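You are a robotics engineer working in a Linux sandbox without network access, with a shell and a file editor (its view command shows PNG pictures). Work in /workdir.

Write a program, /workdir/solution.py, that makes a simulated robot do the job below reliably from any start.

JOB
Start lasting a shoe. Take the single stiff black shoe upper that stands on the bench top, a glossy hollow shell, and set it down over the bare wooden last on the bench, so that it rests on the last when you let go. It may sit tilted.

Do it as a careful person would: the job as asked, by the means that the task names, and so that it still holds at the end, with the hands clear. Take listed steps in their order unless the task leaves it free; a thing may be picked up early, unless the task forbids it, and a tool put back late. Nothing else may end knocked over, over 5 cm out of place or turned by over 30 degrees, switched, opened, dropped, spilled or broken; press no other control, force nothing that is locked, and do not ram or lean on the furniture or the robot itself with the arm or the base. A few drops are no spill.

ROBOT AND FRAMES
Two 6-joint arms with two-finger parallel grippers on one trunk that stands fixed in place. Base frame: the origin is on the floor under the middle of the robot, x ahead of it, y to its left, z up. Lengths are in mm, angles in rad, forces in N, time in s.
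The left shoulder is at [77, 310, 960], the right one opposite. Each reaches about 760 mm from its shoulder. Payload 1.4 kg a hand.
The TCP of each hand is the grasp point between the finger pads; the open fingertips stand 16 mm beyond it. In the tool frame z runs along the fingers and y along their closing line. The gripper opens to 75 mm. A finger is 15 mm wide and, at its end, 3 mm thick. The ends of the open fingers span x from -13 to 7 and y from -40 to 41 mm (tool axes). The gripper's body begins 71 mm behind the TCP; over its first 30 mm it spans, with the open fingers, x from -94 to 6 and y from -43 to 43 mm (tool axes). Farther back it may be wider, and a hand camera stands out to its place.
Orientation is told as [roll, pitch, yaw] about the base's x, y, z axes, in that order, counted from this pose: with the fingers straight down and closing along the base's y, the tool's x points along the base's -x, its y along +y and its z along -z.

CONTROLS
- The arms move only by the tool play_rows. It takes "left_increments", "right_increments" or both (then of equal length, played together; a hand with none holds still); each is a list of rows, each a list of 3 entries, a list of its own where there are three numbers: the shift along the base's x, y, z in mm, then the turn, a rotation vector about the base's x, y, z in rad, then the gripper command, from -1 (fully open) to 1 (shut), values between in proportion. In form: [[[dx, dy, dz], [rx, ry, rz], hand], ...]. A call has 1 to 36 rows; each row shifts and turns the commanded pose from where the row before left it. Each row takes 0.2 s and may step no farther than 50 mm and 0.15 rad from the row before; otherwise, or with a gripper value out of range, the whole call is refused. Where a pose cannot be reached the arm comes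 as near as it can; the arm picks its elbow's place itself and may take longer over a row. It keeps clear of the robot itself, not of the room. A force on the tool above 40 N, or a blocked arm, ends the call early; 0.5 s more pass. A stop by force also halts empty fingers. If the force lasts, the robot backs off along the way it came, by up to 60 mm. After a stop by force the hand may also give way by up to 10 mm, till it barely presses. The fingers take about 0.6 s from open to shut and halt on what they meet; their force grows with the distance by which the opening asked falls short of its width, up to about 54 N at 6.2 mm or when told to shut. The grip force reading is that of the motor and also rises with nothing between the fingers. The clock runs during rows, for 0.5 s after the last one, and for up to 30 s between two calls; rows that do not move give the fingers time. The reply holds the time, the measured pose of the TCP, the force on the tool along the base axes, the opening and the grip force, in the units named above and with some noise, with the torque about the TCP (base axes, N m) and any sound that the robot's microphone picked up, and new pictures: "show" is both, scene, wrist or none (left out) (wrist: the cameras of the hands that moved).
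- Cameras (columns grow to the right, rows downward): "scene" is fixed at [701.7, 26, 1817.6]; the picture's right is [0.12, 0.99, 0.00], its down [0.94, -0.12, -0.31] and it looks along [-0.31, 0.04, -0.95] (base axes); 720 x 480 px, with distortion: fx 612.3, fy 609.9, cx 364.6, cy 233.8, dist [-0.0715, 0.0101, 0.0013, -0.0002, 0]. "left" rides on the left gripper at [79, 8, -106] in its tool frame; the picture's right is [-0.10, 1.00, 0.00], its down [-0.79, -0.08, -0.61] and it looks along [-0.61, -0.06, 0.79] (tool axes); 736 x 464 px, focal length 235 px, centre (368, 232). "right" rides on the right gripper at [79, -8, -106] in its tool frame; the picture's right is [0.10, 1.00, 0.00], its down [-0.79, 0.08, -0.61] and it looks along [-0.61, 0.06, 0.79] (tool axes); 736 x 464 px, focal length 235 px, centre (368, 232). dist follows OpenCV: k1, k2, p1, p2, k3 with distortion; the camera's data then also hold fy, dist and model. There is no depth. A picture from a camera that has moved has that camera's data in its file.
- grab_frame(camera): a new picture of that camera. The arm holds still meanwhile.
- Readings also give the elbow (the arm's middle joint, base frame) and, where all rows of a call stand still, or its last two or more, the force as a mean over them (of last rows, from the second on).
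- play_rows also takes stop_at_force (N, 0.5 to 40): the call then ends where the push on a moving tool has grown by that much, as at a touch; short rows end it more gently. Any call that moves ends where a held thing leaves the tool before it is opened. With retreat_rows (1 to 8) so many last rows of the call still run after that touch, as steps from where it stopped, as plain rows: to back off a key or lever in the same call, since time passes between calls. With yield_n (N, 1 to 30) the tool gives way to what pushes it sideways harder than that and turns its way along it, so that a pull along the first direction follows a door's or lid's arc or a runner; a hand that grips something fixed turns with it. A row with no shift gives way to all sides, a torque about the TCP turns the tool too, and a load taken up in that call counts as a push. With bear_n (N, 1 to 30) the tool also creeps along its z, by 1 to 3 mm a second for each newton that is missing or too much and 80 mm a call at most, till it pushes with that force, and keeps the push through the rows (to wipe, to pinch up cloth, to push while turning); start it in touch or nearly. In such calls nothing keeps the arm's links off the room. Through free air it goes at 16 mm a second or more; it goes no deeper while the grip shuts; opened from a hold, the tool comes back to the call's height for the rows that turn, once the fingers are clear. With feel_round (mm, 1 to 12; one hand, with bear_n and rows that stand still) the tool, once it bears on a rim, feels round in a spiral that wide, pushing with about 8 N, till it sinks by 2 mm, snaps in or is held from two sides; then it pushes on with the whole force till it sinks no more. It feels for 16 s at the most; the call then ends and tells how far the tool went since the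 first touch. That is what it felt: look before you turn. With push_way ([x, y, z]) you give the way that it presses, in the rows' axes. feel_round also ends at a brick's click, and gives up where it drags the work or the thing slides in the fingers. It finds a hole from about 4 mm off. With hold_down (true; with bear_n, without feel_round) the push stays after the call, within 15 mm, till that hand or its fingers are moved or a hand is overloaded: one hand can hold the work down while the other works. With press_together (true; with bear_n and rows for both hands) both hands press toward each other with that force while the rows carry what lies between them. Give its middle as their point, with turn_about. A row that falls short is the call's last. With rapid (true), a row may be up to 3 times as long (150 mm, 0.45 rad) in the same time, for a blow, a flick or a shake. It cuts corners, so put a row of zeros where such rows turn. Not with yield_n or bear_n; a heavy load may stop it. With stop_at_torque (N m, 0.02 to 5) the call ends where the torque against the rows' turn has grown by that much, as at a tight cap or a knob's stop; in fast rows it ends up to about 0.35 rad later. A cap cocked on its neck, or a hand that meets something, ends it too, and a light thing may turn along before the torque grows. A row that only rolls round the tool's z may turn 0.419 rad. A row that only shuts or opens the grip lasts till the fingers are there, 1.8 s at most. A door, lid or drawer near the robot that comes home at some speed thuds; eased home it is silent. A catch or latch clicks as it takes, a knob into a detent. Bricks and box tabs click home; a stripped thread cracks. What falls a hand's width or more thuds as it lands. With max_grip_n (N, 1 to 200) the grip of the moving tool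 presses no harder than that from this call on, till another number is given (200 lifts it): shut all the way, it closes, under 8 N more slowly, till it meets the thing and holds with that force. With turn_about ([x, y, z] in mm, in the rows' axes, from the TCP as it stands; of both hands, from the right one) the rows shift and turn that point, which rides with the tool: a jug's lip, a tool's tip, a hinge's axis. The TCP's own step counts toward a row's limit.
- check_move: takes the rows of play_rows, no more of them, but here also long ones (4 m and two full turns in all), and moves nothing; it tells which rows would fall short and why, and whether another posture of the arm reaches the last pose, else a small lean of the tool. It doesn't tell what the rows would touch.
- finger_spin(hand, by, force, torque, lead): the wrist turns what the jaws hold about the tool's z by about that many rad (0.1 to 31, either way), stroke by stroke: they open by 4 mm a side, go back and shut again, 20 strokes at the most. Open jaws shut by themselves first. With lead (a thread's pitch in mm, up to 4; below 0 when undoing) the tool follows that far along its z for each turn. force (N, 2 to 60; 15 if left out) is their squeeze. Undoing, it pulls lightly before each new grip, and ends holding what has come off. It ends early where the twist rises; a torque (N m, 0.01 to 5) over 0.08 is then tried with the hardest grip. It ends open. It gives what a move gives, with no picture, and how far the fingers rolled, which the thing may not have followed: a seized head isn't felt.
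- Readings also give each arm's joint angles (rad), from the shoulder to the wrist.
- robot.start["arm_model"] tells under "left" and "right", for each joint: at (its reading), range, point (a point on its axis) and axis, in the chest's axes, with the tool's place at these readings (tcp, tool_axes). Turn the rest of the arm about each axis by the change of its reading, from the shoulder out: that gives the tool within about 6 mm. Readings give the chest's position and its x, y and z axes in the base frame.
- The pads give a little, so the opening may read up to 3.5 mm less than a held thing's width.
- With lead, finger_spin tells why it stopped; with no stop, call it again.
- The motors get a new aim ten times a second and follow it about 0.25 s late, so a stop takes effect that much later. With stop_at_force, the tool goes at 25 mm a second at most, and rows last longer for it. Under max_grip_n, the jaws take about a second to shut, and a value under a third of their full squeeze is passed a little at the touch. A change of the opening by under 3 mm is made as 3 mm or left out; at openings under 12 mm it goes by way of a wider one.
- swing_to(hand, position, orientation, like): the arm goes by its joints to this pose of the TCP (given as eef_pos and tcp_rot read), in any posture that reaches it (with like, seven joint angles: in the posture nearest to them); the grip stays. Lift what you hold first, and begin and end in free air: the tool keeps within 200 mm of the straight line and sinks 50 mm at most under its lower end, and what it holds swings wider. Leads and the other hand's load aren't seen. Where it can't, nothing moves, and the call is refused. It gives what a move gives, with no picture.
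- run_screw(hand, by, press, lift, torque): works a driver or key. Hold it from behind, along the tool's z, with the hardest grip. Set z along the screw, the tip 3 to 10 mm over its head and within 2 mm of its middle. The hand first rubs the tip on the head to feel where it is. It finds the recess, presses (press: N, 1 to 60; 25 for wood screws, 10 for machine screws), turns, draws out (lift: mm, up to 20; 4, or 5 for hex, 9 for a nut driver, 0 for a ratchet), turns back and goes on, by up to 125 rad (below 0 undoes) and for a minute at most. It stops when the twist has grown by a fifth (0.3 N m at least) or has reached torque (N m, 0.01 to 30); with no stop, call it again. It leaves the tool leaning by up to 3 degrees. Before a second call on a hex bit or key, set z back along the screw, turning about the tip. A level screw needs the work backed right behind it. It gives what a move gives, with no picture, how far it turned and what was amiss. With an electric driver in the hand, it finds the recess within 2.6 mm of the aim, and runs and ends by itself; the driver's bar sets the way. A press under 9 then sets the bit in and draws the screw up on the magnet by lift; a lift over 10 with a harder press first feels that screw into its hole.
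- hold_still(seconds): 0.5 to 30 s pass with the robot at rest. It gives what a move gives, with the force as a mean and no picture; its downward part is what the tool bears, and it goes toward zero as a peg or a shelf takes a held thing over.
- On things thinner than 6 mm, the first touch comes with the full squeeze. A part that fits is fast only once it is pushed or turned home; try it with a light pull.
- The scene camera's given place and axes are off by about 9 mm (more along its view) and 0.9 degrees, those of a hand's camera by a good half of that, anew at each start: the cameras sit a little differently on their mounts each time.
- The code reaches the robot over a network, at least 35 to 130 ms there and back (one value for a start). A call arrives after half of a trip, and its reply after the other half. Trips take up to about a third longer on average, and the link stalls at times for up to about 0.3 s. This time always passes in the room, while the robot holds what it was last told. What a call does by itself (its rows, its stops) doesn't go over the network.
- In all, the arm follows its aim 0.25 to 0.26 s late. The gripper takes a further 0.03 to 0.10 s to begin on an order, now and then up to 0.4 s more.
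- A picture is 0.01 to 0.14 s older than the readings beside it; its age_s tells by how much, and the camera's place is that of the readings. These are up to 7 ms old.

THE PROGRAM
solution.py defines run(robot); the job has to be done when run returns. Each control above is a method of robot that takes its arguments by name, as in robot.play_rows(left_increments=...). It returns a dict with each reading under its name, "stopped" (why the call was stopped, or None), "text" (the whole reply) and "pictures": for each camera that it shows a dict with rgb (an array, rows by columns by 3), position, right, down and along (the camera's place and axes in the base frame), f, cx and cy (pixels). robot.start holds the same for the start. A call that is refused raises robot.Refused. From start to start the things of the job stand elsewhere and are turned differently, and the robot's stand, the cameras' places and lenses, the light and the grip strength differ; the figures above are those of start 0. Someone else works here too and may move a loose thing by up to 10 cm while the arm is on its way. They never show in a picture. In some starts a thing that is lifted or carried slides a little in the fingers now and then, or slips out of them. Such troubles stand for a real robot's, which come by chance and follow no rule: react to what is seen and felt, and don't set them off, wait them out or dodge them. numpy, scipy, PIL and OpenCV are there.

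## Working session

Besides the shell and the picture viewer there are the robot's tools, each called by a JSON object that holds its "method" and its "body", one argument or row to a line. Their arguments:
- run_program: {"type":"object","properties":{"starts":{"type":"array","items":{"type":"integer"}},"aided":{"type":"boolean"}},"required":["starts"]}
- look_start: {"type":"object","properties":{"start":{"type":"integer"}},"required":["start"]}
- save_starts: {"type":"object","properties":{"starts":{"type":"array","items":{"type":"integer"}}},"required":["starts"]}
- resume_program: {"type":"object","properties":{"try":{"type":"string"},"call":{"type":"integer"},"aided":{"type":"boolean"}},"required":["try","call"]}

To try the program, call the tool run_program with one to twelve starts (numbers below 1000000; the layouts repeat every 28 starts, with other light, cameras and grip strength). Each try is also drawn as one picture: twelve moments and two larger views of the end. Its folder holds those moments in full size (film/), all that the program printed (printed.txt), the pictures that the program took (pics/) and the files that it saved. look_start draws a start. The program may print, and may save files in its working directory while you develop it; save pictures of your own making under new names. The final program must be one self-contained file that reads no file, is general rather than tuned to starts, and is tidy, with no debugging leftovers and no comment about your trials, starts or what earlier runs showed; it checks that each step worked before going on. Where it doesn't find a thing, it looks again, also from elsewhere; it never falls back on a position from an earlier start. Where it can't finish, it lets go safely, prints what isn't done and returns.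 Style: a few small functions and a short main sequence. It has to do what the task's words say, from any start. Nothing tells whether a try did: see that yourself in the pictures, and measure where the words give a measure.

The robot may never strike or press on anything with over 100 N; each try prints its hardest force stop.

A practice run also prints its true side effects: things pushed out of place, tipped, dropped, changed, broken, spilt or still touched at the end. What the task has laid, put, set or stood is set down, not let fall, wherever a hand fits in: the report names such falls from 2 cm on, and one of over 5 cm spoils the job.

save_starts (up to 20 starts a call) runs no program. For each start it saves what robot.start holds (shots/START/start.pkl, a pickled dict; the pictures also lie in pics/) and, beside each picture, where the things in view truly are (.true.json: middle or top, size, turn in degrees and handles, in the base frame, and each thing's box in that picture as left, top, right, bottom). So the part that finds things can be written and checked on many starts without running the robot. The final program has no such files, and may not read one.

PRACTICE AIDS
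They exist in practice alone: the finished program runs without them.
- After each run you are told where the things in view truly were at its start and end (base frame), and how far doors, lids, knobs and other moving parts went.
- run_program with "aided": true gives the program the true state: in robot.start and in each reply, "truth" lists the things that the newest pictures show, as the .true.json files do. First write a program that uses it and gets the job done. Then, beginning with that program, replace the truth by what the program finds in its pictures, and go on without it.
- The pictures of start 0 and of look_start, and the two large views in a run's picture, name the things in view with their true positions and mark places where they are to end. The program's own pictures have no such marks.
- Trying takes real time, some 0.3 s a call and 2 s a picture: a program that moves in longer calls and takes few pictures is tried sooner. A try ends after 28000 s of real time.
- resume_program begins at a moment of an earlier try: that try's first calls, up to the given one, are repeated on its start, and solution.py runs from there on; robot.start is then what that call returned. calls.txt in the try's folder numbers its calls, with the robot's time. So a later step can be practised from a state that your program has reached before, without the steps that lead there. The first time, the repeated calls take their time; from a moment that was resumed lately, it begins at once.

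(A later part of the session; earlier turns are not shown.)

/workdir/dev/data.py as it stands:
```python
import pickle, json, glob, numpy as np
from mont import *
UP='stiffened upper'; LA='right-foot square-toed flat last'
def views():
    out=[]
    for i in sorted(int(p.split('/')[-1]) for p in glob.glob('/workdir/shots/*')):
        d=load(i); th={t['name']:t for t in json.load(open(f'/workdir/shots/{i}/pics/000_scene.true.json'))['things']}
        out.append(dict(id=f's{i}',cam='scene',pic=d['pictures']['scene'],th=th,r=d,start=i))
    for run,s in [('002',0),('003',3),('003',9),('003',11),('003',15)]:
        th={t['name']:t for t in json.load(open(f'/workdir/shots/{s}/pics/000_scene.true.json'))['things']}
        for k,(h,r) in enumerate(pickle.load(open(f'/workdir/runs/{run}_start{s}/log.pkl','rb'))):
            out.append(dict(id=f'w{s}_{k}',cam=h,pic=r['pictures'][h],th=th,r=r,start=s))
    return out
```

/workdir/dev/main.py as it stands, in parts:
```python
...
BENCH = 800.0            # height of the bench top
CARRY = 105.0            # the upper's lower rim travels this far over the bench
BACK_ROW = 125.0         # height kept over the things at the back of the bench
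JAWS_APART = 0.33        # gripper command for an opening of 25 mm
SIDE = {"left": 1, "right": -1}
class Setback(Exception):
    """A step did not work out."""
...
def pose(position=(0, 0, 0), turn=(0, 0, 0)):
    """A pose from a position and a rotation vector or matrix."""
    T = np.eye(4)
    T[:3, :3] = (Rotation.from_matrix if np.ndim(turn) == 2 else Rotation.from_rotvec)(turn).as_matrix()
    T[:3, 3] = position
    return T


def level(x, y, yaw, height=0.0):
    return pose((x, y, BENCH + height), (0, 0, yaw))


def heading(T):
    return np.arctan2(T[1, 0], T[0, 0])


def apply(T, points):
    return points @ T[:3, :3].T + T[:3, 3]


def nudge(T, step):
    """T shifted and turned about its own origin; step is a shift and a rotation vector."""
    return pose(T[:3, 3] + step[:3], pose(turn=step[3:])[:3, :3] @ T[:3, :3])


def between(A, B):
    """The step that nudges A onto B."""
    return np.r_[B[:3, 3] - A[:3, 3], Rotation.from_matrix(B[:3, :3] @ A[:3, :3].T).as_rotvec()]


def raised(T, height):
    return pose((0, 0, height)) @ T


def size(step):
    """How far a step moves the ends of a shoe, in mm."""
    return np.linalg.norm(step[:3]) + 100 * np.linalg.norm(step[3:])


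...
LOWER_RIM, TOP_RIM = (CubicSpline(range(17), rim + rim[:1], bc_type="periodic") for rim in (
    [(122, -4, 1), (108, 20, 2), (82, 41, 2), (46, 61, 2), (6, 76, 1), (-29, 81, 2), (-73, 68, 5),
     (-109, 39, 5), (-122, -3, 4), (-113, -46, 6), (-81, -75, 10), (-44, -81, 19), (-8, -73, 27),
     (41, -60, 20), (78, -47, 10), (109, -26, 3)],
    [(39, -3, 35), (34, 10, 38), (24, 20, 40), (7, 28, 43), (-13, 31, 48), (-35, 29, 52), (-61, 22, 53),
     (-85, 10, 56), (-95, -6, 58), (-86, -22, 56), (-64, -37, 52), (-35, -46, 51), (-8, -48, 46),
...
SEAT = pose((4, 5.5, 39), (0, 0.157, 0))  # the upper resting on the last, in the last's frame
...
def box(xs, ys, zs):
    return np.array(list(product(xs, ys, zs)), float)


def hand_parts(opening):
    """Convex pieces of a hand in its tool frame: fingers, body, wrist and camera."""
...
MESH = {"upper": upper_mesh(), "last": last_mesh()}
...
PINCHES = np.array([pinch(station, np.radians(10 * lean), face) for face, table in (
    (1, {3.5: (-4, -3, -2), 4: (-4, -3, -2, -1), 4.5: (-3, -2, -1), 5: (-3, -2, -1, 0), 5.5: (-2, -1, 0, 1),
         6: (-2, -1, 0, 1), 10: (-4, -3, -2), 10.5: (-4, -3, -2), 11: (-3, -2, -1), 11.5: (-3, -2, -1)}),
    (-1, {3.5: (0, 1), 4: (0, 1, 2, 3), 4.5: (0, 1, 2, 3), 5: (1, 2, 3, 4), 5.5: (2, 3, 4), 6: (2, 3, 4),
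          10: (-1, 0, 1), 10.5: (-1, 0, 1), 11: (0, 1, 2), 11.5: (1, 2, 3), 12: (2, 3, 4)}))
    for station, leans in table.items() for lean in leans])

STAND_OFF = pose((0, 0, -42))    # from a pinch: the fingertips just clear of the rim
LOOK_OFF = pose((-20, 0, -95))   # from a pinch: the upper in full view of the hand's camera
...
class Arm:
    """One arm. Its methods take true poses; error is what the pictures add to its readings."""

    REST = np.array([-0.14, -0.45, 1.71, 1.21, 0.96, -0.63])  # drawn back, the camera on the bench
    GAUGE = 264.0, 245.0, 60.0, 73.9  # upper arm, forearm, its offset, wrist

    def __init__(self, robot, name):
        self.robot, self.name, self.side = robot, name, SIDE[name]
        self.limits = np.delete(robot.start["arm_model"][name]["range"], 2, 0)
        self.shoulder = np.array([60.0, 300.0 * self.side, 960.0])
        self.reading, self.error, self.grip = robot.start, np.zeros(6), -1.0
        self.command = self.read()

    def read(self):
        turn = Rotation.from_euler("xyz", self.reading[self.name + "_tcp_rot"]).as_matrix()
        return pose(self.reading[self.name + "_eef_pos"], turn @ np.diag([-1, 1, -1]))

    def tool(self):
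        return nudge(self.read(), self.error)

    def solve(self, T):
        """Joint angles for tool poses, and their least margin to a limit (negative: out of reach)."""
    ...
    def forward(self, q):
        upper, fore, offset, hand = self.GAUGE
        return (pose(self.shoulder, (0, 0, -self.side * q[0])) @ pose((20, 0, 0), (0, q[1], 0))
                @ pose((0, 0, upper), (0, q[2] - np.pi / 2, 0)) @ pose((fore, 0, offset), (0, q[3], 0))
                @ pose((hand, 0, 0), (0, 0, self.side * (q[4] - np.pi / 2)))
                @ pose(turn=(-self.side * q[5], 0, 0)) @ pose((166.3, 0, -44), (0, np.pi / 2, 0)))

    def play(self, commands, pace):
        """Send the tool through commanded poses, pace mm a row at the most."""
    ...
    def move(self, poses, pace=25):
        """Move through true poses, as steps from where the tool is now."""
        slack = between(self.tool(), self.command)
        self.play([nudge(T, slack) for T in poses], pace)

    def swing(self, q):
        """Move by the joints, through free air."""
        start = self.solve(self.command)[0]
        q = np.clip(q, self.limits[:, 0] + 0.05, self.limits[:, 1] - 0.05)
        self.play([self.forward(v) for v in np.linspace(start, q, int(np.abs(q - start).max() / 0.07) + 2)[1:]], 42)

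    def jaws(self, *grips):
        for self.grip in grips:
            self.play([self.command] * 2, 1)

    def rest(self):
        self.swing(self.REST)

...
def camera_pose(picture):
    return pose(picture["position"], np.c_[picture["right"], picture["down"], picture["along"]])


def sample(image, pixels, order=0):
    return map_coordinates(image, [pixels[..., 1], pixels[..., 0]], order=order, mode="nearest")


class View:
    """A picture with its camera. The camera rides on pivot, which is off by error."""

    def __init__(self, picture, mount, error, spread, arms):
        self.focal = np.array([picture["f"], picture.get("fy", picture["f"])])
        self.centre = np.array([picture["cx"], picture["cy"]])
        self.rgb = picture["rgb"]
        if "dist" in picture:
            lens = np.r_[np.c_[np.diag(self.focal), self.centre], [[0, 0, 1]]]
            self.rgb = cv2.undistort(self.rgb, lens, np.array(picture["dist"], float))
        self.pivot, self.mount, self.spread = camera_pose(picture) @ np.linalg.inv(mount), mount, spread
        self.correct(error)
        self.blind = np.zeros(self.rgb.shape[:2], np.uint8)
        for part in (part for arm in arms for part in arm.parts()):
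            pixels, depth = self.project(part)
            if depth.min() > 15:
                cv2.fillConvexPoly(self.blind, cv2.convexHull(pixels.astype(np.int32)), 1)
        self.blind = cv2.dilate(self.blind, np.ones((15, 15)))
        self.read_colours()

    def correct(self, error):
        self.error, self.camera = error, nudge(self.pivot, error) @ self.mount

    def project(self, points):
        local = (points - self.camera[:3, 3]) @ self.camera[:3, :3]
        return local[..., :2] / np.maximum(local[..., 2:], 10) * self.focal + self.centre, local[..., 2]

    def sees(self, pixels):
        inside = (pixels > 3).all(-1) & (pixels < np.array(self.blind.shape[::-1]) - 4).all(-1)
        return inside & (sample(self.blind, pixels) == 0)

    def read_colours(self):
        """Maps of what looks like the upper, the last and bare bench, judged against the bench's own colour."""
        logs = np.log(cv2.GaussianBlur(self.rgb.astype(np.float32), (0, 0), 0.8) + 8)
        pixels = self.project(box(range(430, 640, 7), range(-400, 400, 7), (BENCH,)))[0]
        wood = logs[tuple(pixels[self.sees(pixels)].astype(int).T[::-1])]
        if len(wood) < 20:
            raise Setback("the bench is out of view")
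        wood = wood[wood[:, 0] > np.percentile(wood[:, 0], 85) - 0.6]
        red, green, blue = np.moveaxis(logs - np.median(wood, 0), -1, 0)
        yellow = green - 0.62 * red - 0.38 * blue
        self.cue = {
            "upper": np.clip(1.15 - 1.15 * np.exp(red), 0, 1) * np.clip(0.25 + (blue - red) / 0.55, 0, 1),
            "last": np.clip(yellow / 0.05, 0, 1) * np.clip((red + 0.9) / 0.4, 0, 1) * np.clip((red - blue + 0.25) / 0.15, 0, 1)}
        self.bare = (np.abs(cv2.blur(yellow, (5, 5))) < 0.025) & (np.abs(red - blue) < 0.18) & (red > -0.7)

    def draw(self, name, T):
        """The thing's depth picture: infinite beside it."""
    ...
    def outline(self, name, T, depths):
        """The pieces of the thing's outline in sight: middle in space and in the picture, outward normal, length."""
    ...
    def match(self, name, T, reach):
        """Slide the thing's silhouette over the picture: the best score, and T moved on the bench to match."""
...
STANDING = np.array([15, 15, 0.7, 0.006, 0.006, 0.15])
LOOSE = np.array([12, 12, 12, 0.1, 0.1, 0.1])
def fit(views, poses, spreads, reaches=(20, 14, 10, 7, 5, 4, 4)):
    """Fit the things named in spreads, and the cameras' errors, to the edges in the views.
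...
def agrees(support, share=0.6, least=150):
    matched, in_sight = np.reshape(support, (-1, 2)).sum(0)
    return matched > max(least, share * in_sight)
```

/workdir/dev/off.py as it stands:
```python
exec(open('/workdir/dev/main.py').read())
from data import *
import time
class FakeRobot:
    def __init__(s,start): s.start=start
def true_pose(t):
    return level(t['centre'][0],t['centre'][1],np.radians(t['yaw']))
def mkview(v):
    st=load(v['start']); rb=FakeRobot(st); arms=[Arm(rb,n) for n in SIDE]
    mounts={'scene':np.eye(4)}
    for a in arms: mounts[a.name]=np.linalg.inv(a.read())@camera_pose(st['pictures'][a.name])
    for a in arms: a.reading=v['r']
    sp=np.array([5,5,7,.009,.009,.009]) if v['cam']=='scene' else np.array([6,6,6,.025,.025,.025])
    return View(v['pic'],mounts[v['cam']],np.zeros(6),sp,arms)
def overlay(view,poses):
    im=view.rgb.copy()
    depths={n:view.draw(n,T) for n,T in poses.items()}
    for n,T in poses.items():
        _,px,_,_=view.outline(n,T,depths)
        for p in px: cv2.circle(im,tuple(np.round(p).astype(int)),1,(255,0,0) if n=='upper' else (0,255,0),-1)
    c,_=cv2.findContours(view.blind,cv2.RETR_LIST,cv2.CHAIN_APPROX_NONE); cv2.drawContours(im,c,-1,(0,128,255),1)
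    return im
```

```bash
cd /workdir/dev; python3 - <<'E'
s=open('main.py').read()
s=s.replace('''CARRY = 105.0            # the upper's lower rim travels this far over the bench
BACK_ROW = 125.0         # height kept over the things at the back of the bench
''','''LOW = 30.0               # the upper travels this far over bare bench
BACK_ROW = 135.0         # height kept over the things at the back of the bench
''')
s=s.replace('''def level(x, y, yaw, height=0.0):
    return pose((x, y, BENCH + height), (0, 0, yaw))
''','''def level(x, y, yaw):
    """The pose of a thing standing on the bench; arrays give many poses."""
    T = np.tile(np.eye(4), np.broadcast(x, y, yaw).shape + (1, 1))
    T[..., 0, 0], T[..., 0, 1], T[..., 1, 0], T[..., 1, 1] = np.cos(yaw), -np.sin(yaw), np.sin(yaw), np.cos(yaw)
    T[..., 0, 3], T[..., 1, 3], T[..., 2, 3] = x, y, BENCH
    return T
''')
s=s.replace('''    return points @ T[:3, :3].T + T[:3, 3]
''','''    """The points at pose T; many poses give many sets of points."""
    return points @ np.swapaxes(T[..., :3, :3], -1, -2) + (T[:3, 3] if T.ndim == 2 else T[..., None, :3, 3])
''')
s=s.replace('''    return pose((0, 0, height)) @ T
''','''    T = T.copy()
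    T[..., 2, 3] += height
    return T
''')
s=s.replace('''STAND_OFF = pose(''','''RIM, HAND = LOWER_RIM(range(16)), np.concatenate(hand_parts(25))
STAND_OFF = pose(''')
s=s.replace('''        self.reading, self.error, self.grip = robot.start, np.zeros(6), -1.0
''','''        self.reading, self.error, self.grip = robot.start, np.zeros(6), -1.0
        self.load = None  # while it holds the upper: the tool's pose on it
''')
s=s.replace('''        slack = between(self.tool(), self.command)
        self.play([nudge(T, slack) for T in poses], pace)
''','''        slack = np.clip(between(self.read(), self.command), -self.SLACK, self.SLACK)
        self.play([nudge(T, slack - self.error) for T in poses], pace)
''')
s=s.replace('''    GAUGE = 264.0''','''    SLACK = np.array([12, 12, 15, 0.04, 0.04, 0.04])  # the most that the soft joints trail their command
    GAUGE = 264.0''')
s=s.replace('''        self.play([self.forward(v) for v in np.linspace(start, q, int(np.abs(q - start).max() / 0.07) + 2)[1:]], 42)
''','''        way = np.array([self.forward(v) for v in np.linspace(start, q, int(np.abs(q - start).max() / 0.07) + 2)])
        lowest = apply(way, HAND)[..., 2].min(-1)
        self.play(raised(way, np.maximum(lowest[[0, -1]].min() - lowest, 0))[1:], 42)
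''')
s=s.replace('''    def __init__(self, picture, mount, error, spread, arms):
        self.focal''','''    def __init__(self, name, picture, mount, error, arms):
        self.name, self.spread = name, np.repeat((5, 0.009) if name == "scene" else (6, 0.025), 3)
        self.focal''')
s=s.replace('''        self.pivot, self.mount, self.spread = camera_pose(picture) @ np.linalg.inv(mount), mount, spread
''','''        self.pivot, self.mount = camera_pose(picture) @ np.linalg.inv(mount), mount
''')
s=s.replace('''        self.bare = (np.abs(cv2.blur(yellow, (5, 5))) < 0.025) & (np.abs(red - blue) < 0.18) & (red > -0.7)
''','''        bare = (np.abs(cv2.blur(yellow, (5, 5))) < 0.025) & (np.abs(red - blue) < 0.18) & (red > -0.7)
        self.bare = cv2.medianBlur(bare.astype(np.uint8), 9)
''')
s+='''

def search(view, name, guesses, reach):
    """The thing's pose that fits the view best, from guesses that may be off by reach pixels; None if none fits."""
    matches, error = sorted((view.match(name, T, reach) for T in guesses), key=lambda m: -m[0]), view.error
    tried, best = [], (0, None)
    for _, T in matches:
        if len(tried) < 6 and all(size(between(T, other)) > 60 for other in tried):
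            tried.append(T)
            poses, support = fit([view], {name: T}, {name: STANDING}, (10, 7, 5, 4, 4))
            score = view.match(name, poses[name], 2)[0] + support[name][0, 0] / (support[name][0, 1] + 100)
            if agrees(support[name], 0.65, 250) and score > best[0]:
                best = score, T
            view.correct(error)
    return best[1]


# ---------------------------------------------------------------- what is known

class Cell:
    """The arms, the cameras and what they have shown of the bench."""

    def __init__(self, robot):
        self.robot, self.arms = robot, {name: Arm(robot, name) for name in SIDE}
        self.mounts = {name: np.linalg.inv(arm.read()) @ camera_pose(robot.start["pictures"][name])
                       for name, arm in self.arms.items()} | {"scene": np.eye(4)}
        self.errors = {name: arm.error for name, arm in self.arms.items()} | {"scene": np.zeros(6)}
        self.poses = {}

    def views(self, cameras=("scene", "left", "right")):
        return [View(name, self.robot.grab_frame(camera=name)["pictures"][name], self.mounts[name],
                     self.errors[name].copy(), self.arms.values()) for name in cameras]

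    def refine(self, views, **spreads):
        self.poses, support = fit(views, self.poses, spreads)
        for view in views:
            self.errors[view.name][:] = view.error
        return support

    def survey(self):
        """Find both things and the free strip of the bench, with the arms out of the way."""
        for arm in self.arms.values():
            arm.rest()
        for error in self.errors.values():
            error[:] = 0
        views = self.views()
        everywhere = level(520, np.arange(-360, 361, 180)[:, None], np.arange(24) * np.pi / 12).reshape(-1, 4, 4)
        for name in MESH:
            T = search(views[0], name, everywhere, 2 * int(0.065 * views[0].focal[0]))
            if T is None:
                raise Setback(f"the {name} was not found")
            self.poses[name] = T
        self.refine(views, upper=STANDING, last=STANDING)
        self.map_bench(views[0])

    def map_bench(self, view):
        """Mark where the bench is free, and the near and far edge of the free strip."""
        covered = [cv2.dilate(np.isfinite(view.draw(name, T)).astype(np.uint8), np.ones((21, 21))) for name, T in self.poses.items()]
        self.overview, self.free = view, view.bare | covered[0] | covered[1]
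        xs = np.arange(250, 900, 5)
        pixels = view.project(box(xs, range(-330, 331, 5), (BENCH,)).reshape(len(xs), -1, 3))[0]
        seen = view.sees(pixels)
        taken = xs[(sample(self.free, pixels) & seen).sum(1) <= 0.85 * seen.sum(1)]
        middle = np.mean([T[0, 3] for T in self.poses.values()])
        self.near, self.far = taken[taken < middle].max(initial=xs[0]), taken[taken > middle].min(initial=xs[-1])

    def headroom(self, points, over_last=True):
        """How far each set of points is above the height that is safe over the last and the back row."""
        safe = BACK_ROW - 4 * np.maximum(self.far - 10 - points[..., 0], 0)
        if over_last:
            x, y, _ = np.moveaxis(apply(np.linalg.inv(self.poses["last"]), points), -1, 0)
            gap = np.hypot(np.maximum(np.abs(x) - 80, 0), y) - 45
            safe = np.maximum(safe, 98 - 3 * np.maximum(gap - 28, 0))
        return (points[..., 2] - BENCH - np.maximum(safe, 0)).min(-1)


# ---------------------------------------------------------------- planning

def ease(cell, T, on_last=False):
    """For poses of the upper, by arm and pinch: the least joint margin in coming, pinching and lifting."""
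    tools = T[..., None, :, :] @ PINCHES
    room = cell.headroom(apply(tools, HAND), not on_last) > (0 if on_last else -15)
    steps = (tools, 0), (tools @ STAND_OFF, 0), (raised(tools, 75), 0), (tools @ LOOK_OFF, 0.1)
    return np.concatenate([np.where(room, np.min([arm.solve(step)[1] + spare for step, spare in steps], 0), -1)
                           for arm in cell.arms.values()], -1)


def free_spots(cell):
    """Poses at which the upper may stand on the bench."""
    x, y, yaw = np.meshgrid(cell.near + np.array([100, 130, 160]), range(-440, 441, 40), np.arange(24) * np.pi / 12)
    spots = level(x.ravel(), y.ravel(), yaw.ravel())
    pixels = cell.overview.project(apply(spots, np.r_[RIM * (1, 1.1, 0), RIM * (0.6, 0.6, 0)]))[0]
    free = (sample(cell.free, pixels) & cell.overview.sees(pixels)).all(-1)
    return spots[free & (cell.headroom(apply(spots, np.r_[RIM, 0.6 * RIM])) > -30)]


def route(cell, arm, load, start, goal):
    """The upper's way from over start to over goal, level and as low as is safe, and its least joint margin."""
    t = np.linspace(0, 1, 25)
    short = (heading(goal) - heading(start) + np.pi) % (2 * np.pi) - np.pi
    turn, bow, timing = box((short, short - np.copysign(2 * np.pi, short)), (0, -35, 35), (1, 0.45, 2.2)).T[..., None]
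    x, y = start[:2, 3, None] + t * (goal - start)[:2, 3, None]
    x = x + bow * np.sin(np.pi * t)
    ways = level(x, y, heading(start) + turn * t**timing)
    lift = np.maximum(-cell.headroom(apply(ways, np.r_[RIM, 0.6 * RIM, apply(load, HAND)])), LOW)
    ways = raised(ways, (lift[:, None] - 14 * np.abs(t[:, None] - t) / t[1]).max(-1))
    margins = arm.solve(ways @ load)[1].min(-1)
    best = np.argmax(np.minimum(margins, 0.2) - 0.01 * np.abs(turn[:, 0]) - 0.001 * (ways[..., 2, 3] - BENCH).mean(-1)
                     - 0.005 * np.maximum(cell.near + 80 - x, 0).max(-1))
    return ways[best], margins[best]


def plan(cell):
    """The next move: the arm, its pinch, and the spot to set the upper on, or None for the last."""
    upper, seat, spots = cell.poses["upper"], cell.poses["last"] @ SEAT, free_spots(cell)
    here, there, elsewhere = ease(cell, upper, height(upper) > 6), ease(cell, seat, True), ease(cell, spots)
    options = [(min(margin, 0.28), margin, k, None) for k, margin in enumerate(np.minimum(here, there))]
    for moves in (1, 2, 3):
        onward = np.minimum(elsewhere, np.minimum(elsewhere, there).max(1, initial=-1)[:, None])
        there = onward.max(0, initial=-1)
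        margins = np.minimum(here, onward)
        options += [(min(margins[n, k], 0.28) - 0.11 * moves, margins[n, k], k, spots[n]) for n, k in np.argwhere(margins > 0.04)]
    options.sort(key=lambda option: -option[0] - 0.02 * option[1])
    for _, margin, k, spot in options[:300]:
        arm, load = list(cell.arms.values())[k // len(PINCHES)], PINCHES[k % len(PINCHES)]
        if margin > 0.04 and route(cell, arm, load, upper, seat if spot is None else spot)[1] > 0.04:
            return arm, load, spot
    raise Setback("no way to move the upper is within reach")


def height(T):
    return T[2, 3] - BENCH


# ---------------------------------------------------------------- handling

def look_at_upper(cell, arm):
    """Find the standing upper anew from close by."""
    before, views = cell.poses["upper"], cell.views((arm.name, "scene"))
    support = cell.refine(views, upper=STANDING, last=STANDING)
    if not agrees(support["upper"][0], 0.7) or size(between(before, cell.poses["upper"])) > 45:
        raise Setback("the upper is not where it was")


def look_at_load(cell, arm):
    """Find the held upper and the last anew."""
    before = cell.poses["upper"] = arm.tool() @ np.linalg.inv(arm.load)
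    views = cell.views([arm.name] + [name for name in cell.errors if name != arm.name])
    support = cell.refine(views, upper=LOOSE, last=STANDING)
    if not agrees(support["upper"][0]):
        raise Setback("the upper is not in the fingers")
    arm.load = np.linalg.inv(cell.poses["upper"]) @ arm.tool()
    return support


def pick(cell, arm, load):
    arm.jaws(JAWS_APART)
    arm.swing(arm.solve(raised(cell.poses["upper"] @ load @ LOOK_OFF, 50))[0])
    for back in (LOOK_OFF, STAND_OFF):
        arm.move([cell.poses["upper"] @ load @ back])
        look_at_upper(cell, arm)
    grip = cell.poses["upper"] @ load
    arm.move([grip @ STAND_OFF, grip], 8)
    arm.jaws(0.66, 1, 1)
    arm.load = load
    arm.move([raised(arm.tool(), LOW)], 8)
    look_at_load(cell, arm)


def goal_of(cell, spot):
    return cell.poses["last"] @ SEAT if spot is None else spot


def carry(cell, arm, spot):
    way = route(cell, arm, arm.load, cell.poses["upper"], goal_of(cell, spot))[0]
    arm.move(way @ arm.load, 18)
    look_at_load(cell, arm)


def set_down(cell, arm, spot):
    for above in (45, 18, 6, 0)[spot is not None:]:
        arm.move([raised(goal_of(cell, spot), above) @ arm.load], 6)
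        look_at_load(cell, arm)
    let_go(arm)


def let_go(arm):
    arm.jaws(0.8, 0.55, JAWS_APART)
    arm.load = None
    arm.move([arm.tool() @ STAND_OFF], 8)
    arm.move([arm.tool() @ STAND_OFF, raised(arm.tool() @ STAND_OFF, 60)])


def run(robot):
    cell = Cell(robot)
    for _ in range(4):
        cell.survey()
        arm, load, spot = plan(cell)
        pick(cell, arm, load)
        carry(cell, arm, spot)
        set_down(cell, arm, spot)
        if spot is None:
            arm.rest()
            cell.refine(cell.views(), upper=LOOSE, last=STANDING)
            return
'''
open('main.py','w').write(s)
s=open('off.py').read()
s=s.replace("return View(v['pic'],mounts[v['cam']],np.zeros(6),sp,arms)","return View(v['cam'],v['pic'],mounts[v['cam']],np.zeros(6),arms)")
open('off.py','w').write(s)
E
cat > t.py <<'E'
exec(open('off.py').read())
near=[392,447,410,437,390,355,387,455,392,450,372,392,400,400,445,357,372,352,352,395]
for i in range(20):
    st=load(i); rb=FakeRobot(st); rb.grab_frame=lambda camera: st
    cell=Cell(rb); Arm.rest=lambda s:None
    t=time.time()
    cell.views=lambda c=('scene',),f=cell.views: f(c)
    cell.survey(); t1=time.time()-t
    print(i,near[i],cell.near,cell.far,len(free_spots(cell)),end=' ')
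    for k in range(5):
        t=time.time()
        try: arm,ld,spot=plan(cell)
        except Setback as e: print(e,end=''); break
        g=goal_of(cell,spot); way,m=route(cell,arm,ld,cell.poses['upper'],g)
        print('|',arm.name[0],np.argmin(np.abs(PINCHES-ld).sum((1,2))),round(arm.solve(cell.poses['upper']@ld)[1],2),round(arm.solve(g@ld)[1],2),round(m,2),'z',round(way[:,2,3].max()-800),None if spot is None else (spot[:2,3].tolist(),round(np.degrees(heading(spot)))),round(time.time()-t,1),end=' ')
        if spot is None: break
        cell.poses['upper']=spot
    print()
E
python3 t.py
```

```text
0 392 390 670 367 | l 22 1.03 0.86 0.83 z 30 ([520.0, 40.0], 135) 0.3 | r 32 0.63 0.67 0.51 z 97 None 0.2 
1 447 450 750 448 | l 65 0.56 0.59 0.56 z 30 ([580.0, 200.0], 0) 0.2 | l 0 0.57 0.4 0.4 z 30 ([550.0, 120.0], -90) 0.2 | r 39 0.42 0.84 0.4 z 97 None 0.2 
2 410 410 710 390 | l 62 0.62 0.4 0.4 z 30 ([510.0, 80.0], 75) 0.3 | r 62 0.31 0.36 0.28 z 97 None 0.2 
3 437 440 740 354 | l 53 0.35 0.58 0.31 z 97 None 0.2 
4 390 390 680 206 | r 0 0.75 0.64 0.72 z 97 None 0.1 
5 355 355 645 368 | l 31 0.62 0.67 0.49 z 97 None 0.3 
6 387 380 680 520 | r 68 0.45 0.47 0.44 z 33 ([510.0, 40.0], 30) 0.3 | r 10 0.36 0.44 0.32 z 97 None 0.2 
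7 455 450 750 173 | l 31 0.75 0.61 0.6 z 30 ([550.0, 0.0], 135) 0.1 | r 31 0.67 0.75 0.67 z 97 None 0.1 
8 392 390 685 407 | l 50 0.54 0.52 0.52 z 30 ([520.0, 80.0], -135) 0.3 | r 47 0.5 0.73 0.47 z 97 None 0.2 
9 450 445 740 585 | l 39 0.39 0.31 0.29 z 30 ([575.0, 0.0], 150) 0.3 | r 59 0.3 0.59 0.27 z 97 None 0.4 
10 372 370 670 468 | l 47 0.69 0.58 0.29 z 97 None 0.2 
11 392 390 690 561 | l 68 0.87 0.62 0.62 z 30 ([490.0, 80.0], -45) 0.2 | r 35 0.71 0.81 0.62 z 97 None 0.3 
12 400 395 695 393 | l 31 0.55 0.49 0.27 z 97 None 0.2 
13 400 400 695 261 | l 47 0.65 0.49 0.49 z 30 ([500.0, 120.0], 120) 0.1 | r 68 0.38 0.62 0.38 z 97 None 0.1 
14 445 435 740 472 | l 62 0.5 0.51 0.45 z 30 ([595.0, 120.0], 75) 0.3 | l 29 0.41 0.44 0.4 z 30 ([535.0, 120.0], 165) 0.2 | r 31 0.38 0.92 0.36 z 97 None 0.2 
15 357 355 650 173 | l 47 0.48 0.57 0.48 z 30 ([455.0, 80.0], -135) 0.1 | r 47 0.78 0.65 0.61 z 97 None 0.1 
16 372 370 650 391 | l 31 0.56 0.58 0.54 z 63 ([500.0, 440.0], -150) 0.2 | l 39 0.84 0.59 0.46 z 97 None 0.2 
17 352 345 640 451 | r 10 0.57 0.94 0.54 z 97 None 0.2 
18 352 345 645 116 | r 65 0.48 0.72 0.48 z 97 None 0.1 
19 395 390 695 394 | l 35 0.69 0.65 0.65 z 30 ([490.0, 120.0], -105) 0.2 | r 43 0.58 0.7 0.53 z 97 None 0.2 
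```

```bash
cd /workdir/dev; cat > tail.py <<'E'


# ======== practice logging
import sys, pickle, traceback
_N=[0]; _TRUTH={}; _LOG=[]
def _fmt(T):
    e=np.degrees(Rotation.from_matrix(T[:3,:3]).as_euler('xyz'))
    return '(%.0f %.0f %.0f | %.0f %.0f %.0f)'%(*T[:3,3],*e)
def _overlay(view,poses):
    im=view.rgb.copy()
    depths={n:view.draw(n,T) for n,T in poses.items()}
    for n,T in poses.items():
        for p in view.outline(n,T,depths)[1]: cv2.circle(im,tuple(int(v) for v in np.round(p)),1,(255,0,0) if n=='upper' else (0,255,0),-1)
    c,_=cv2.findContours(view.blind,cv2.RETR_LIST,cv2.CHAIN_APPROX_NONE); cv2.drawContours(im,c,-1,(0,128,255),1)
    out=np.zeros((480,736,3),np.uint8); h,w=min(480,im.shape[0]),min(736,im.shape[1]); out[:h,:w]=im[:h,:w]
    return out
_refine=Cell.refine
def _ref(self,views,*a,**k):
    before=dict(self.poses); errs=[v.error.copy() for v in views]
    sup=_refine(self,views,*a,**k)
    _N[0]+=1; who=sys._getframe(1).f_code.co_name+'<'+sys._getframe(2).f_code.co_name
    rel=np.linalg.inv(self.poses['last'])@self.poses['upper']
    print('#%d %s U%s L%s rel%s dU %.0f dL %.0f'%(_N[0],who,_fmt(self.poses['upper']),_fmt(self.poses['last']),_fmt(rel),*(size(between(before[n],self.poses[n])) for n in MESH)),
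          {n:' '.join('%s%d/%d'%(v.name[0],*r) for v,r in zip(views,s)) for n,s in sup.items()})
    for arm in self.arms.values():
        if arm.load is not None: print('      load',_fmt(np.linalg.inv(arm.load)@self.poses['upper']@np.linalg.inv(self.poses['upper'])),'now',_fmt(np.linalg.inv(arm.tool())@self.poses['upper']),'err',np.round(arm.error*[1,1,1,57,57,57],1))
    if _TRUTH:
        s='      truth'
        for n,t in _TRUTH.items():
            s+=' %s c%s yaw %s tilt %s z%s'%(n,t['centre'],t['yaw'],t['tilt'],t['foot_top_z'])
        if len(_TRUTH)==2:
            L=level(*_TRUTH['L']['centre'][:2],np.radians(_TRUTH['L']['yaw'])); c=apply(np.linalg.inv(L),np.array(_TRUTH['U']['centre'],float))
            s+=' relc %s dyaw %.0f'%(np.round(c),(_TRUTH['U']['yaw']-_TRUTH['L']['yaw']+180)%360-180)
        print(s)
    cv2.imwrite('o%02d.jpg'%_N[0],np.hstack([_overlay(v,self.poses) for v in views])[...,::-1])
    _LOG.append(dict(n=_N[0],who=who,before=before,after=dict(self.poses),errs=errs,spreads=k,truth=dict(_TRUTH),
        views=[dict(name=v.name,png=cv2.imencode('.jpg',v.rgb,[1,97])[1],focal=v.focal,centre=v.centre,pivot=v.pivot,mount=v.mount,blind=np.packbits(v.blind),shape=v.blind.shape,error=v.error) for v in views]))
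    return sup
Cell.refine=_ref
_plan=plan
def plan(cell):
    arm,load,spot=_plan(cell)
    print('PLAN',arm.name,np.argmin(np.abs(PINCHES-load).sum((1,2))),None if spot is None else _fmt(spot),'near/far',cell.near,cell.far)
    return arm,load,spot
class _Spy:
    def __init__(s,r): s.r=r; s.start=r.start; s.Refused=r.Refused
    def __getattr__(s,n):
        def f(**k):
            out=getattr(s.r,n)(**k)
            t=out.get('truth'); t=t.get('things',[]) if isinstance(t,dict) else t
            for x in t or []:
                if 'upper' in x['name'] and 'stiff' in x['name']: _TRUTH['U']=x
                if 'last' in x['name']: _TRUTH['L']=x
            if n=='play_rows':
                h='left' if 'left_increments' in k else 'right'
                who=[fr.name for fr in traceback.extract_stack()[-5:-2]]
                if 'rest' not in who: print('   .',out['time_s'],'<'.join(who[::-1]),h[0],len(k[h+'_increments']),out[h+'_eef_pos'],'F',out[h+'_force'],'w',out[h+'_grip_width'],out[h+'_grasp_force'],out['stopped'] or '',[l for l in out['text'].split('\n') if 'ound' in l or 'short' in l or 'reach' in l])
            return out
        return f
_run=run
def run(robot):
    try: _run(_Spy(robot))
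    except Exception: traceback.print_exc(file=sys.stdout)
    pickle.dump(_LOG,open('fits.pkl','wb'))
E
cat > build.sh <<'E'
cat /workdir/dev/main.py /workdir/dev/tail.py > /workdir/solution.py
E
sh build.sh
```

```text
(no output)
```

{"method": "run_program", "body": {
  "starts": [17],
  "aided": true
}}

```text
start 17: the program ran to its end; ended at 14 s after 10 calls; force stops 0; side effects: none; picture: runs/008_start17/film.png
truly, at the start (base frame, mm): stiffened upper middle [465.0, 171.0, 829.0], turned -16.0 degrees; right-foot square-toed flat last middle [447.0, -105.0, 839.0], turned -22.0 degrees; lasting margin middle [671.0, -148.0, 900.0], its own corners [[740.0, -120.0, 887.0], [622.0, -119.0, 914.0], [622.0, -172.0, 914.0], [740.0, -188.0, 887.0]], 44% lying open; lasting margin middle [671.0, -2.0, 901.0], its own corners [[740.0, 37.0, 887.0], [622.0, 22.0, 915.0], [622.0, -31.0, 916.0], [740.0, -31.0, 887.0]], 49% lying open; bench stove knob middle [650.0, 558.0, 858.0], turned to 0.0 degrees (shut 0.0, open 150.0)
truly, at the end (base frame, mm): stiffened upper middle [465.0, 171.0, 829.0], turned -16.0 degrees; right-foot square-toed flat last middle [447.0, -105.0, 839.0], turned -22.0 degrees; lasting margin middle [671.0, -2.0, 901.0], its own corners [[740.0, 37.0, 887.0], [622.0, 22.0, 915.0], [622.0, -31.0, 916.0], [740.0, -31.0, 887.0]], 49% lying open; shoe on its last middle [740.0, 149.0, 853.0], turned -180.0 degrees; bound insole middle [750.0, 301.0, 807.0], turned 2.0 degrees; bound insole middle [750.0, 301.0, 802.0], turned 0.0 degrees; shoe on its last middle [740.0, -1.0, 853.0], turned -180.0 degrees; lasting margin middle [671.0, -148.0, 900.0], its own corners [[740.0, -120.0, 887.0], [622.0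, -119.0, 914.0], [622.0, -172.0, 914.0], [740.0, -188.0, 887.0]], 44% lying open; bench stove knob middle [650.0, 558.0, 858.0], turned to 0.0 degrees (shut 0.0, open 150.0)
truly, parts that move: bench stove knob turns from 0 (shut) to 150 (open) degrees: 0 at the start, 0 to 0 on the way, 0 at the end
#1 survey<run U(462 165 800 | -0 0 -16) L(440 -109 800 | 0 0 -22) rel(-82 262 0 | -0 -0 6) dU 62 dL 40 {'upper': 's937/970 l523/526 r790/914', 'last': 's476/601 l549/568 r366/474'}
      truth U c[465.0, 171.0, 829.0] yaw -16.0 tilt 0 z[800.0, 858.0] L c[447.0, -105.0, 839.0] yaw -22.0 tilt 0 z[800.0, 878.0] relc [-87. 263.  29.] dyaw 6
PLAN left 68 None near/far 335 625
   . 9.5 jaws<pick<run l 2 [298.4, 259.5, 1130.2] F [1.0, 0.6, 2.6] w 25.5 0.0  []
   . 13.1 swing<pick<run l 15 [415.5, 195.1, 956.9] F [2.4, 0.0, 3.0] w 25.5 0.1  []
   . 14.0 move<pick<run l 2 [413.1, 196.2, 906.5] F [0.2, -0.3, 2.8] w 25.5 0.0  []
#2 look_at_upper<pick U(459 169 800 | -0 -0 -17) L(437 -103 800 | 0 0 -22) rel(-84 260 0 | -0 -0 5) dU 6 dL 8 {'upper': 'l595/602 s574/596', 'last': 'l407/442 s505/600'}
Traceback (most recent call last):
  File "solution.py", line 677, in run
    try: _run(_Spy(robot))
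         ~~~~^^^^^^^^^^^^^
  File "solution.py", line 609, in run
    pick(cell, arm, load)
    ~~~~^^^^^^^^^^^^^^^^^
  File "solution.py", line 571, in pick
    look_at_upper(cell, arm)
    ~~~~~~~~~~~~~^^^^^^^^^^^
  File "solution.py", line 550, in look_at_upper
    support = cell.refine(views, upper=STANDING, last=STANDING)
  File "solution.py", line 645, in _ref
    s+=' %s c%s yaw %s tilt %s z%s'%(n,t['centre'],t['yaw'],t['tilt'],t['foot_top_z'])
                                                   ~^^^^^^^
KeyError: 'yaw'
```

```bash
cd /workdir/dev; sed -i "s/if 'last' in x\['name'\]: _TRUTH/if 'flat last' in x['name']: _TRUTH/" tail.py; sh build.sh
```

```text
(no output)
```

{"method": "run_program", "body": {
  "starts": [17],
  "aided": true
}}

```text
start 17: the program ran to its end; ended at 22 s after 21 calls; force stops 0; side effects: upper stack is still touched; picture: runs/009_start17/film.png
truly, at the start (base frame, mm): stiffened upper middle [465.0, 171.0, 829.0], turned -16.0 degrees; right-foot square-toed flat last middle [447.0, -105.0, 839.0], turned -22.0 degrees; lasting margin middle [671.0, -148.0, 900.0], its own corners [[740.0, -120.0, 887.0], [622.0, -119.0, 914.0], [622.0, -172.0, 914.0], [740.0, -188.0, 887.0]], 44% lying open; lasting margin middle [671.0, -2.0, 901.0], its own corners [[740.0, 37.0, 887.0], [622.0, 22.0, 915.0], [622.0, -31.0, 916.0], [740.0, -31.0, 887.0]], 49% lying open; bench stove knob middle [650.0, 558.0, 858.0], turned to 0.0 degrees (shut 0.0, open 150.0)
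truly, at the end (base frame, mm): stiffened upper middle [460.0, 168.0, 848.0], turned -11.0 degrees; right-foot square-toed flat last middle [447.0, -105.0, 839.0], turned -22.0 degrees; lasting margin middle [671.0, -2.0, 901.0], its own corners [[740.0, 37.0, 887.0], [622.0, 22.0, 915.0], [622.0, -31.0, 916.0], [740.0, -31.0, 887.0]], 49% lying open; shoe on its last middle [740.0, 149.0, 853.0], turned -180.0 degrees; shoe on its last middle [740.0, -1.0, 853.0], turned -180.0 degrees; lasting margin middle [671.0, -148.0, 900.0], its own corners [[740.0, -120.0, 887.0], [622.0, -119.0, 914.0], [622.0, -172.0, 914.0], [740.0, -188.0, 887.0]], 44% lying open; bound insole middle [750.0, 301.0, 807.0], turned 2.0 degrees; bound insole middle [750.0, 301.0, 802.0], turned 0.0 degrees; shoe on its last middle [740.0, -150.0, 853.0], turned 180.0 degrees
truly, parts that move: bench stove knob turns from 0 (shut) to 150 (open) degrees: 0 at the start, 0 to 0 on the way, 0 at the end
171.0, 829.0] yaw -16.0 tilt 0 z[800.0, 858.0] L c[447.0, -105.0, 839.0] yaw -22.0 tilt 0 z[800.0, 878.0] relc [-87. 263.  29.] dyaw 6
PLAN left 68 None near/far 335 625
   . 9.5 jaws<pick<run l 2 [298.4, 259.5, 1130.2] F [1.0, 0.6, 2.6] w 25.5 0.0  []
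   . 13.0 swing<pick<run l 15 [414.8, 194.8, 956.4] F [0.0, -0.7, 1.5] w 25.5 0.1  []
   . 14.0 move<pick<run l 2 [413.4, 196.1, 906.9] F [0.0, -0.2, 2.1] w 25.5 0.0  []
#2 look_at_upper<pick U(459 169 800 | -0 -0 -17) L(438 -103 800 | 0 0 -23) rel(-86 259 0 | -0 -0 6) dU 6 dL 8 {'upper': 'l605/615 s574/596', 'last': 'l420/442 s506/600'}
      truth U c[465.0, 171.0, 829.0] yaw -16.0 tilt 0 z[800.0, 858.0] L c[447.0, -105.0, 839.0] yaw -22.0 tilt 0 z[800.0, 878.0] relc [-87. 263.  29.] dyaw 6
   . 15.1 move<pick<run l 2 [411.3, 161.9, 875.0] F [-2.2, 1.7, 2.7] w 25.5 0.0  []
#3 look_at_upper<pick U(459 167 800 | -0 -0 -17) L(436 -104 800 | 0 0 -23) rel(-86 258 0 | -0 -0 6) dU 2 dL 3 {'upper': 'l457/515 s428/428', 'last': 'l433/455 s467/600'}
      truth U c[465.0, 171.0, 829.0] yaw -16.0 tilt 0 z[800.0, 858.0] L c[447.0, -105.0, 839.0] yaw -22.0 tilt 0 z[800.0, 878.0] relc [-87. 263.  29.] dyaw 6
   . 17.3 move<pick<run l 7 [421.9, 128.2, 848.6] F [-3.3, 0.8, 2.5] w 25.5 0.1  []
   . 18.4 jaws<pick<run l 2 [422.0, 128.0, 848.4] F [-2.9, 1.6, 3.1] w 12.3 0.1  []
   . 19.6 jaws<pick<run l 2 [426.1, 126.7, 851.5] F [-3.6, 0.8, 2.0] w 1.3 58.8  []
   . 20.5 jaws<pick<run l 2 [426.1, 126.7, 851.4] F [-2.4, 0.1, 2.1] w 1.3 58.8  []
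   . 21.9 move<pick<run l 4 [420.5, 127.3, 869.2] F [-0.5, 0.5, -3.4] w 1.3 59.3  []
#4 look_at_load<pick U(452 165 820 | 0 1 -14) L(436 -107 800 | 0 0 -22) rel(-89 258 20 | -0 1 8) dU 8 dL 5 {'upper': 'l96/334 r471/530 s143/263', 'last': 'l331/441 r437/465 s515/601'}
      load (-29 63 2 | -134 -35 -168) now (-28 64 5 | -134 -33 -170) err [ 4.2 -7.4 -2.6  1.6  0.5 -0.9]
      truth U c[460.0, 168.0, 848.0] yaw -11.0 tilt 4 z[808.0, 887.0] L c[447.0, -105.0, 839.0] yaw -22.0 tilt 0 z[800.0, 878.0] relc [-90. 258.  48.] dyaw 11
Traceback (most recent call last):
  File "solution.py", line 677, in run
    try: _run(_Spy(robot))
         ~~~~^^^^^^^^^^^^^
  File "solution.py", line 609, in run
    pick(cell, arm, load)
    ~~~~^^^^^^^^^^^^^^^^^
  File "solution.py", line 577, in pick
    look_at_load(cell, arm)
    ~~~~~~~~~~~~^^^^^^^^^^^
  File "solution.py", line 561, in look_at_load
    raise Setback("the upper is not in the fingers")
<run_path>.Setback: the upper is not in the fingers
```

```bash
cd /workdir/dev; cat > show.py <<'E'
import sys,cv2,glob,numpy as np
run=glob.glob('/workdir/runs/*'+sys.argv[1])[-1] if not sys.argv[1].startswith('/') else sys.argv[1]
scale=float(sys.argv[2]); ims=[cv2.imread(f'{run}/o{int(n):02d}.jpg') for n in sys.argv[3:]]
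w=max(i.shape[1] for i in ims); M=np.vstack([np.pad(i,((0,0),(0,w-i.shape[1]),(0,0))) for i in ims])
cv2.imwrite('/workdir/dev/a.png',cv2.resize(M,None,fx=scale,fy=scale,interpolation=cv2.INTER_AREA))
E
python3 show.py 009_start17 0.8 3 4
```

```text
(no output)
```

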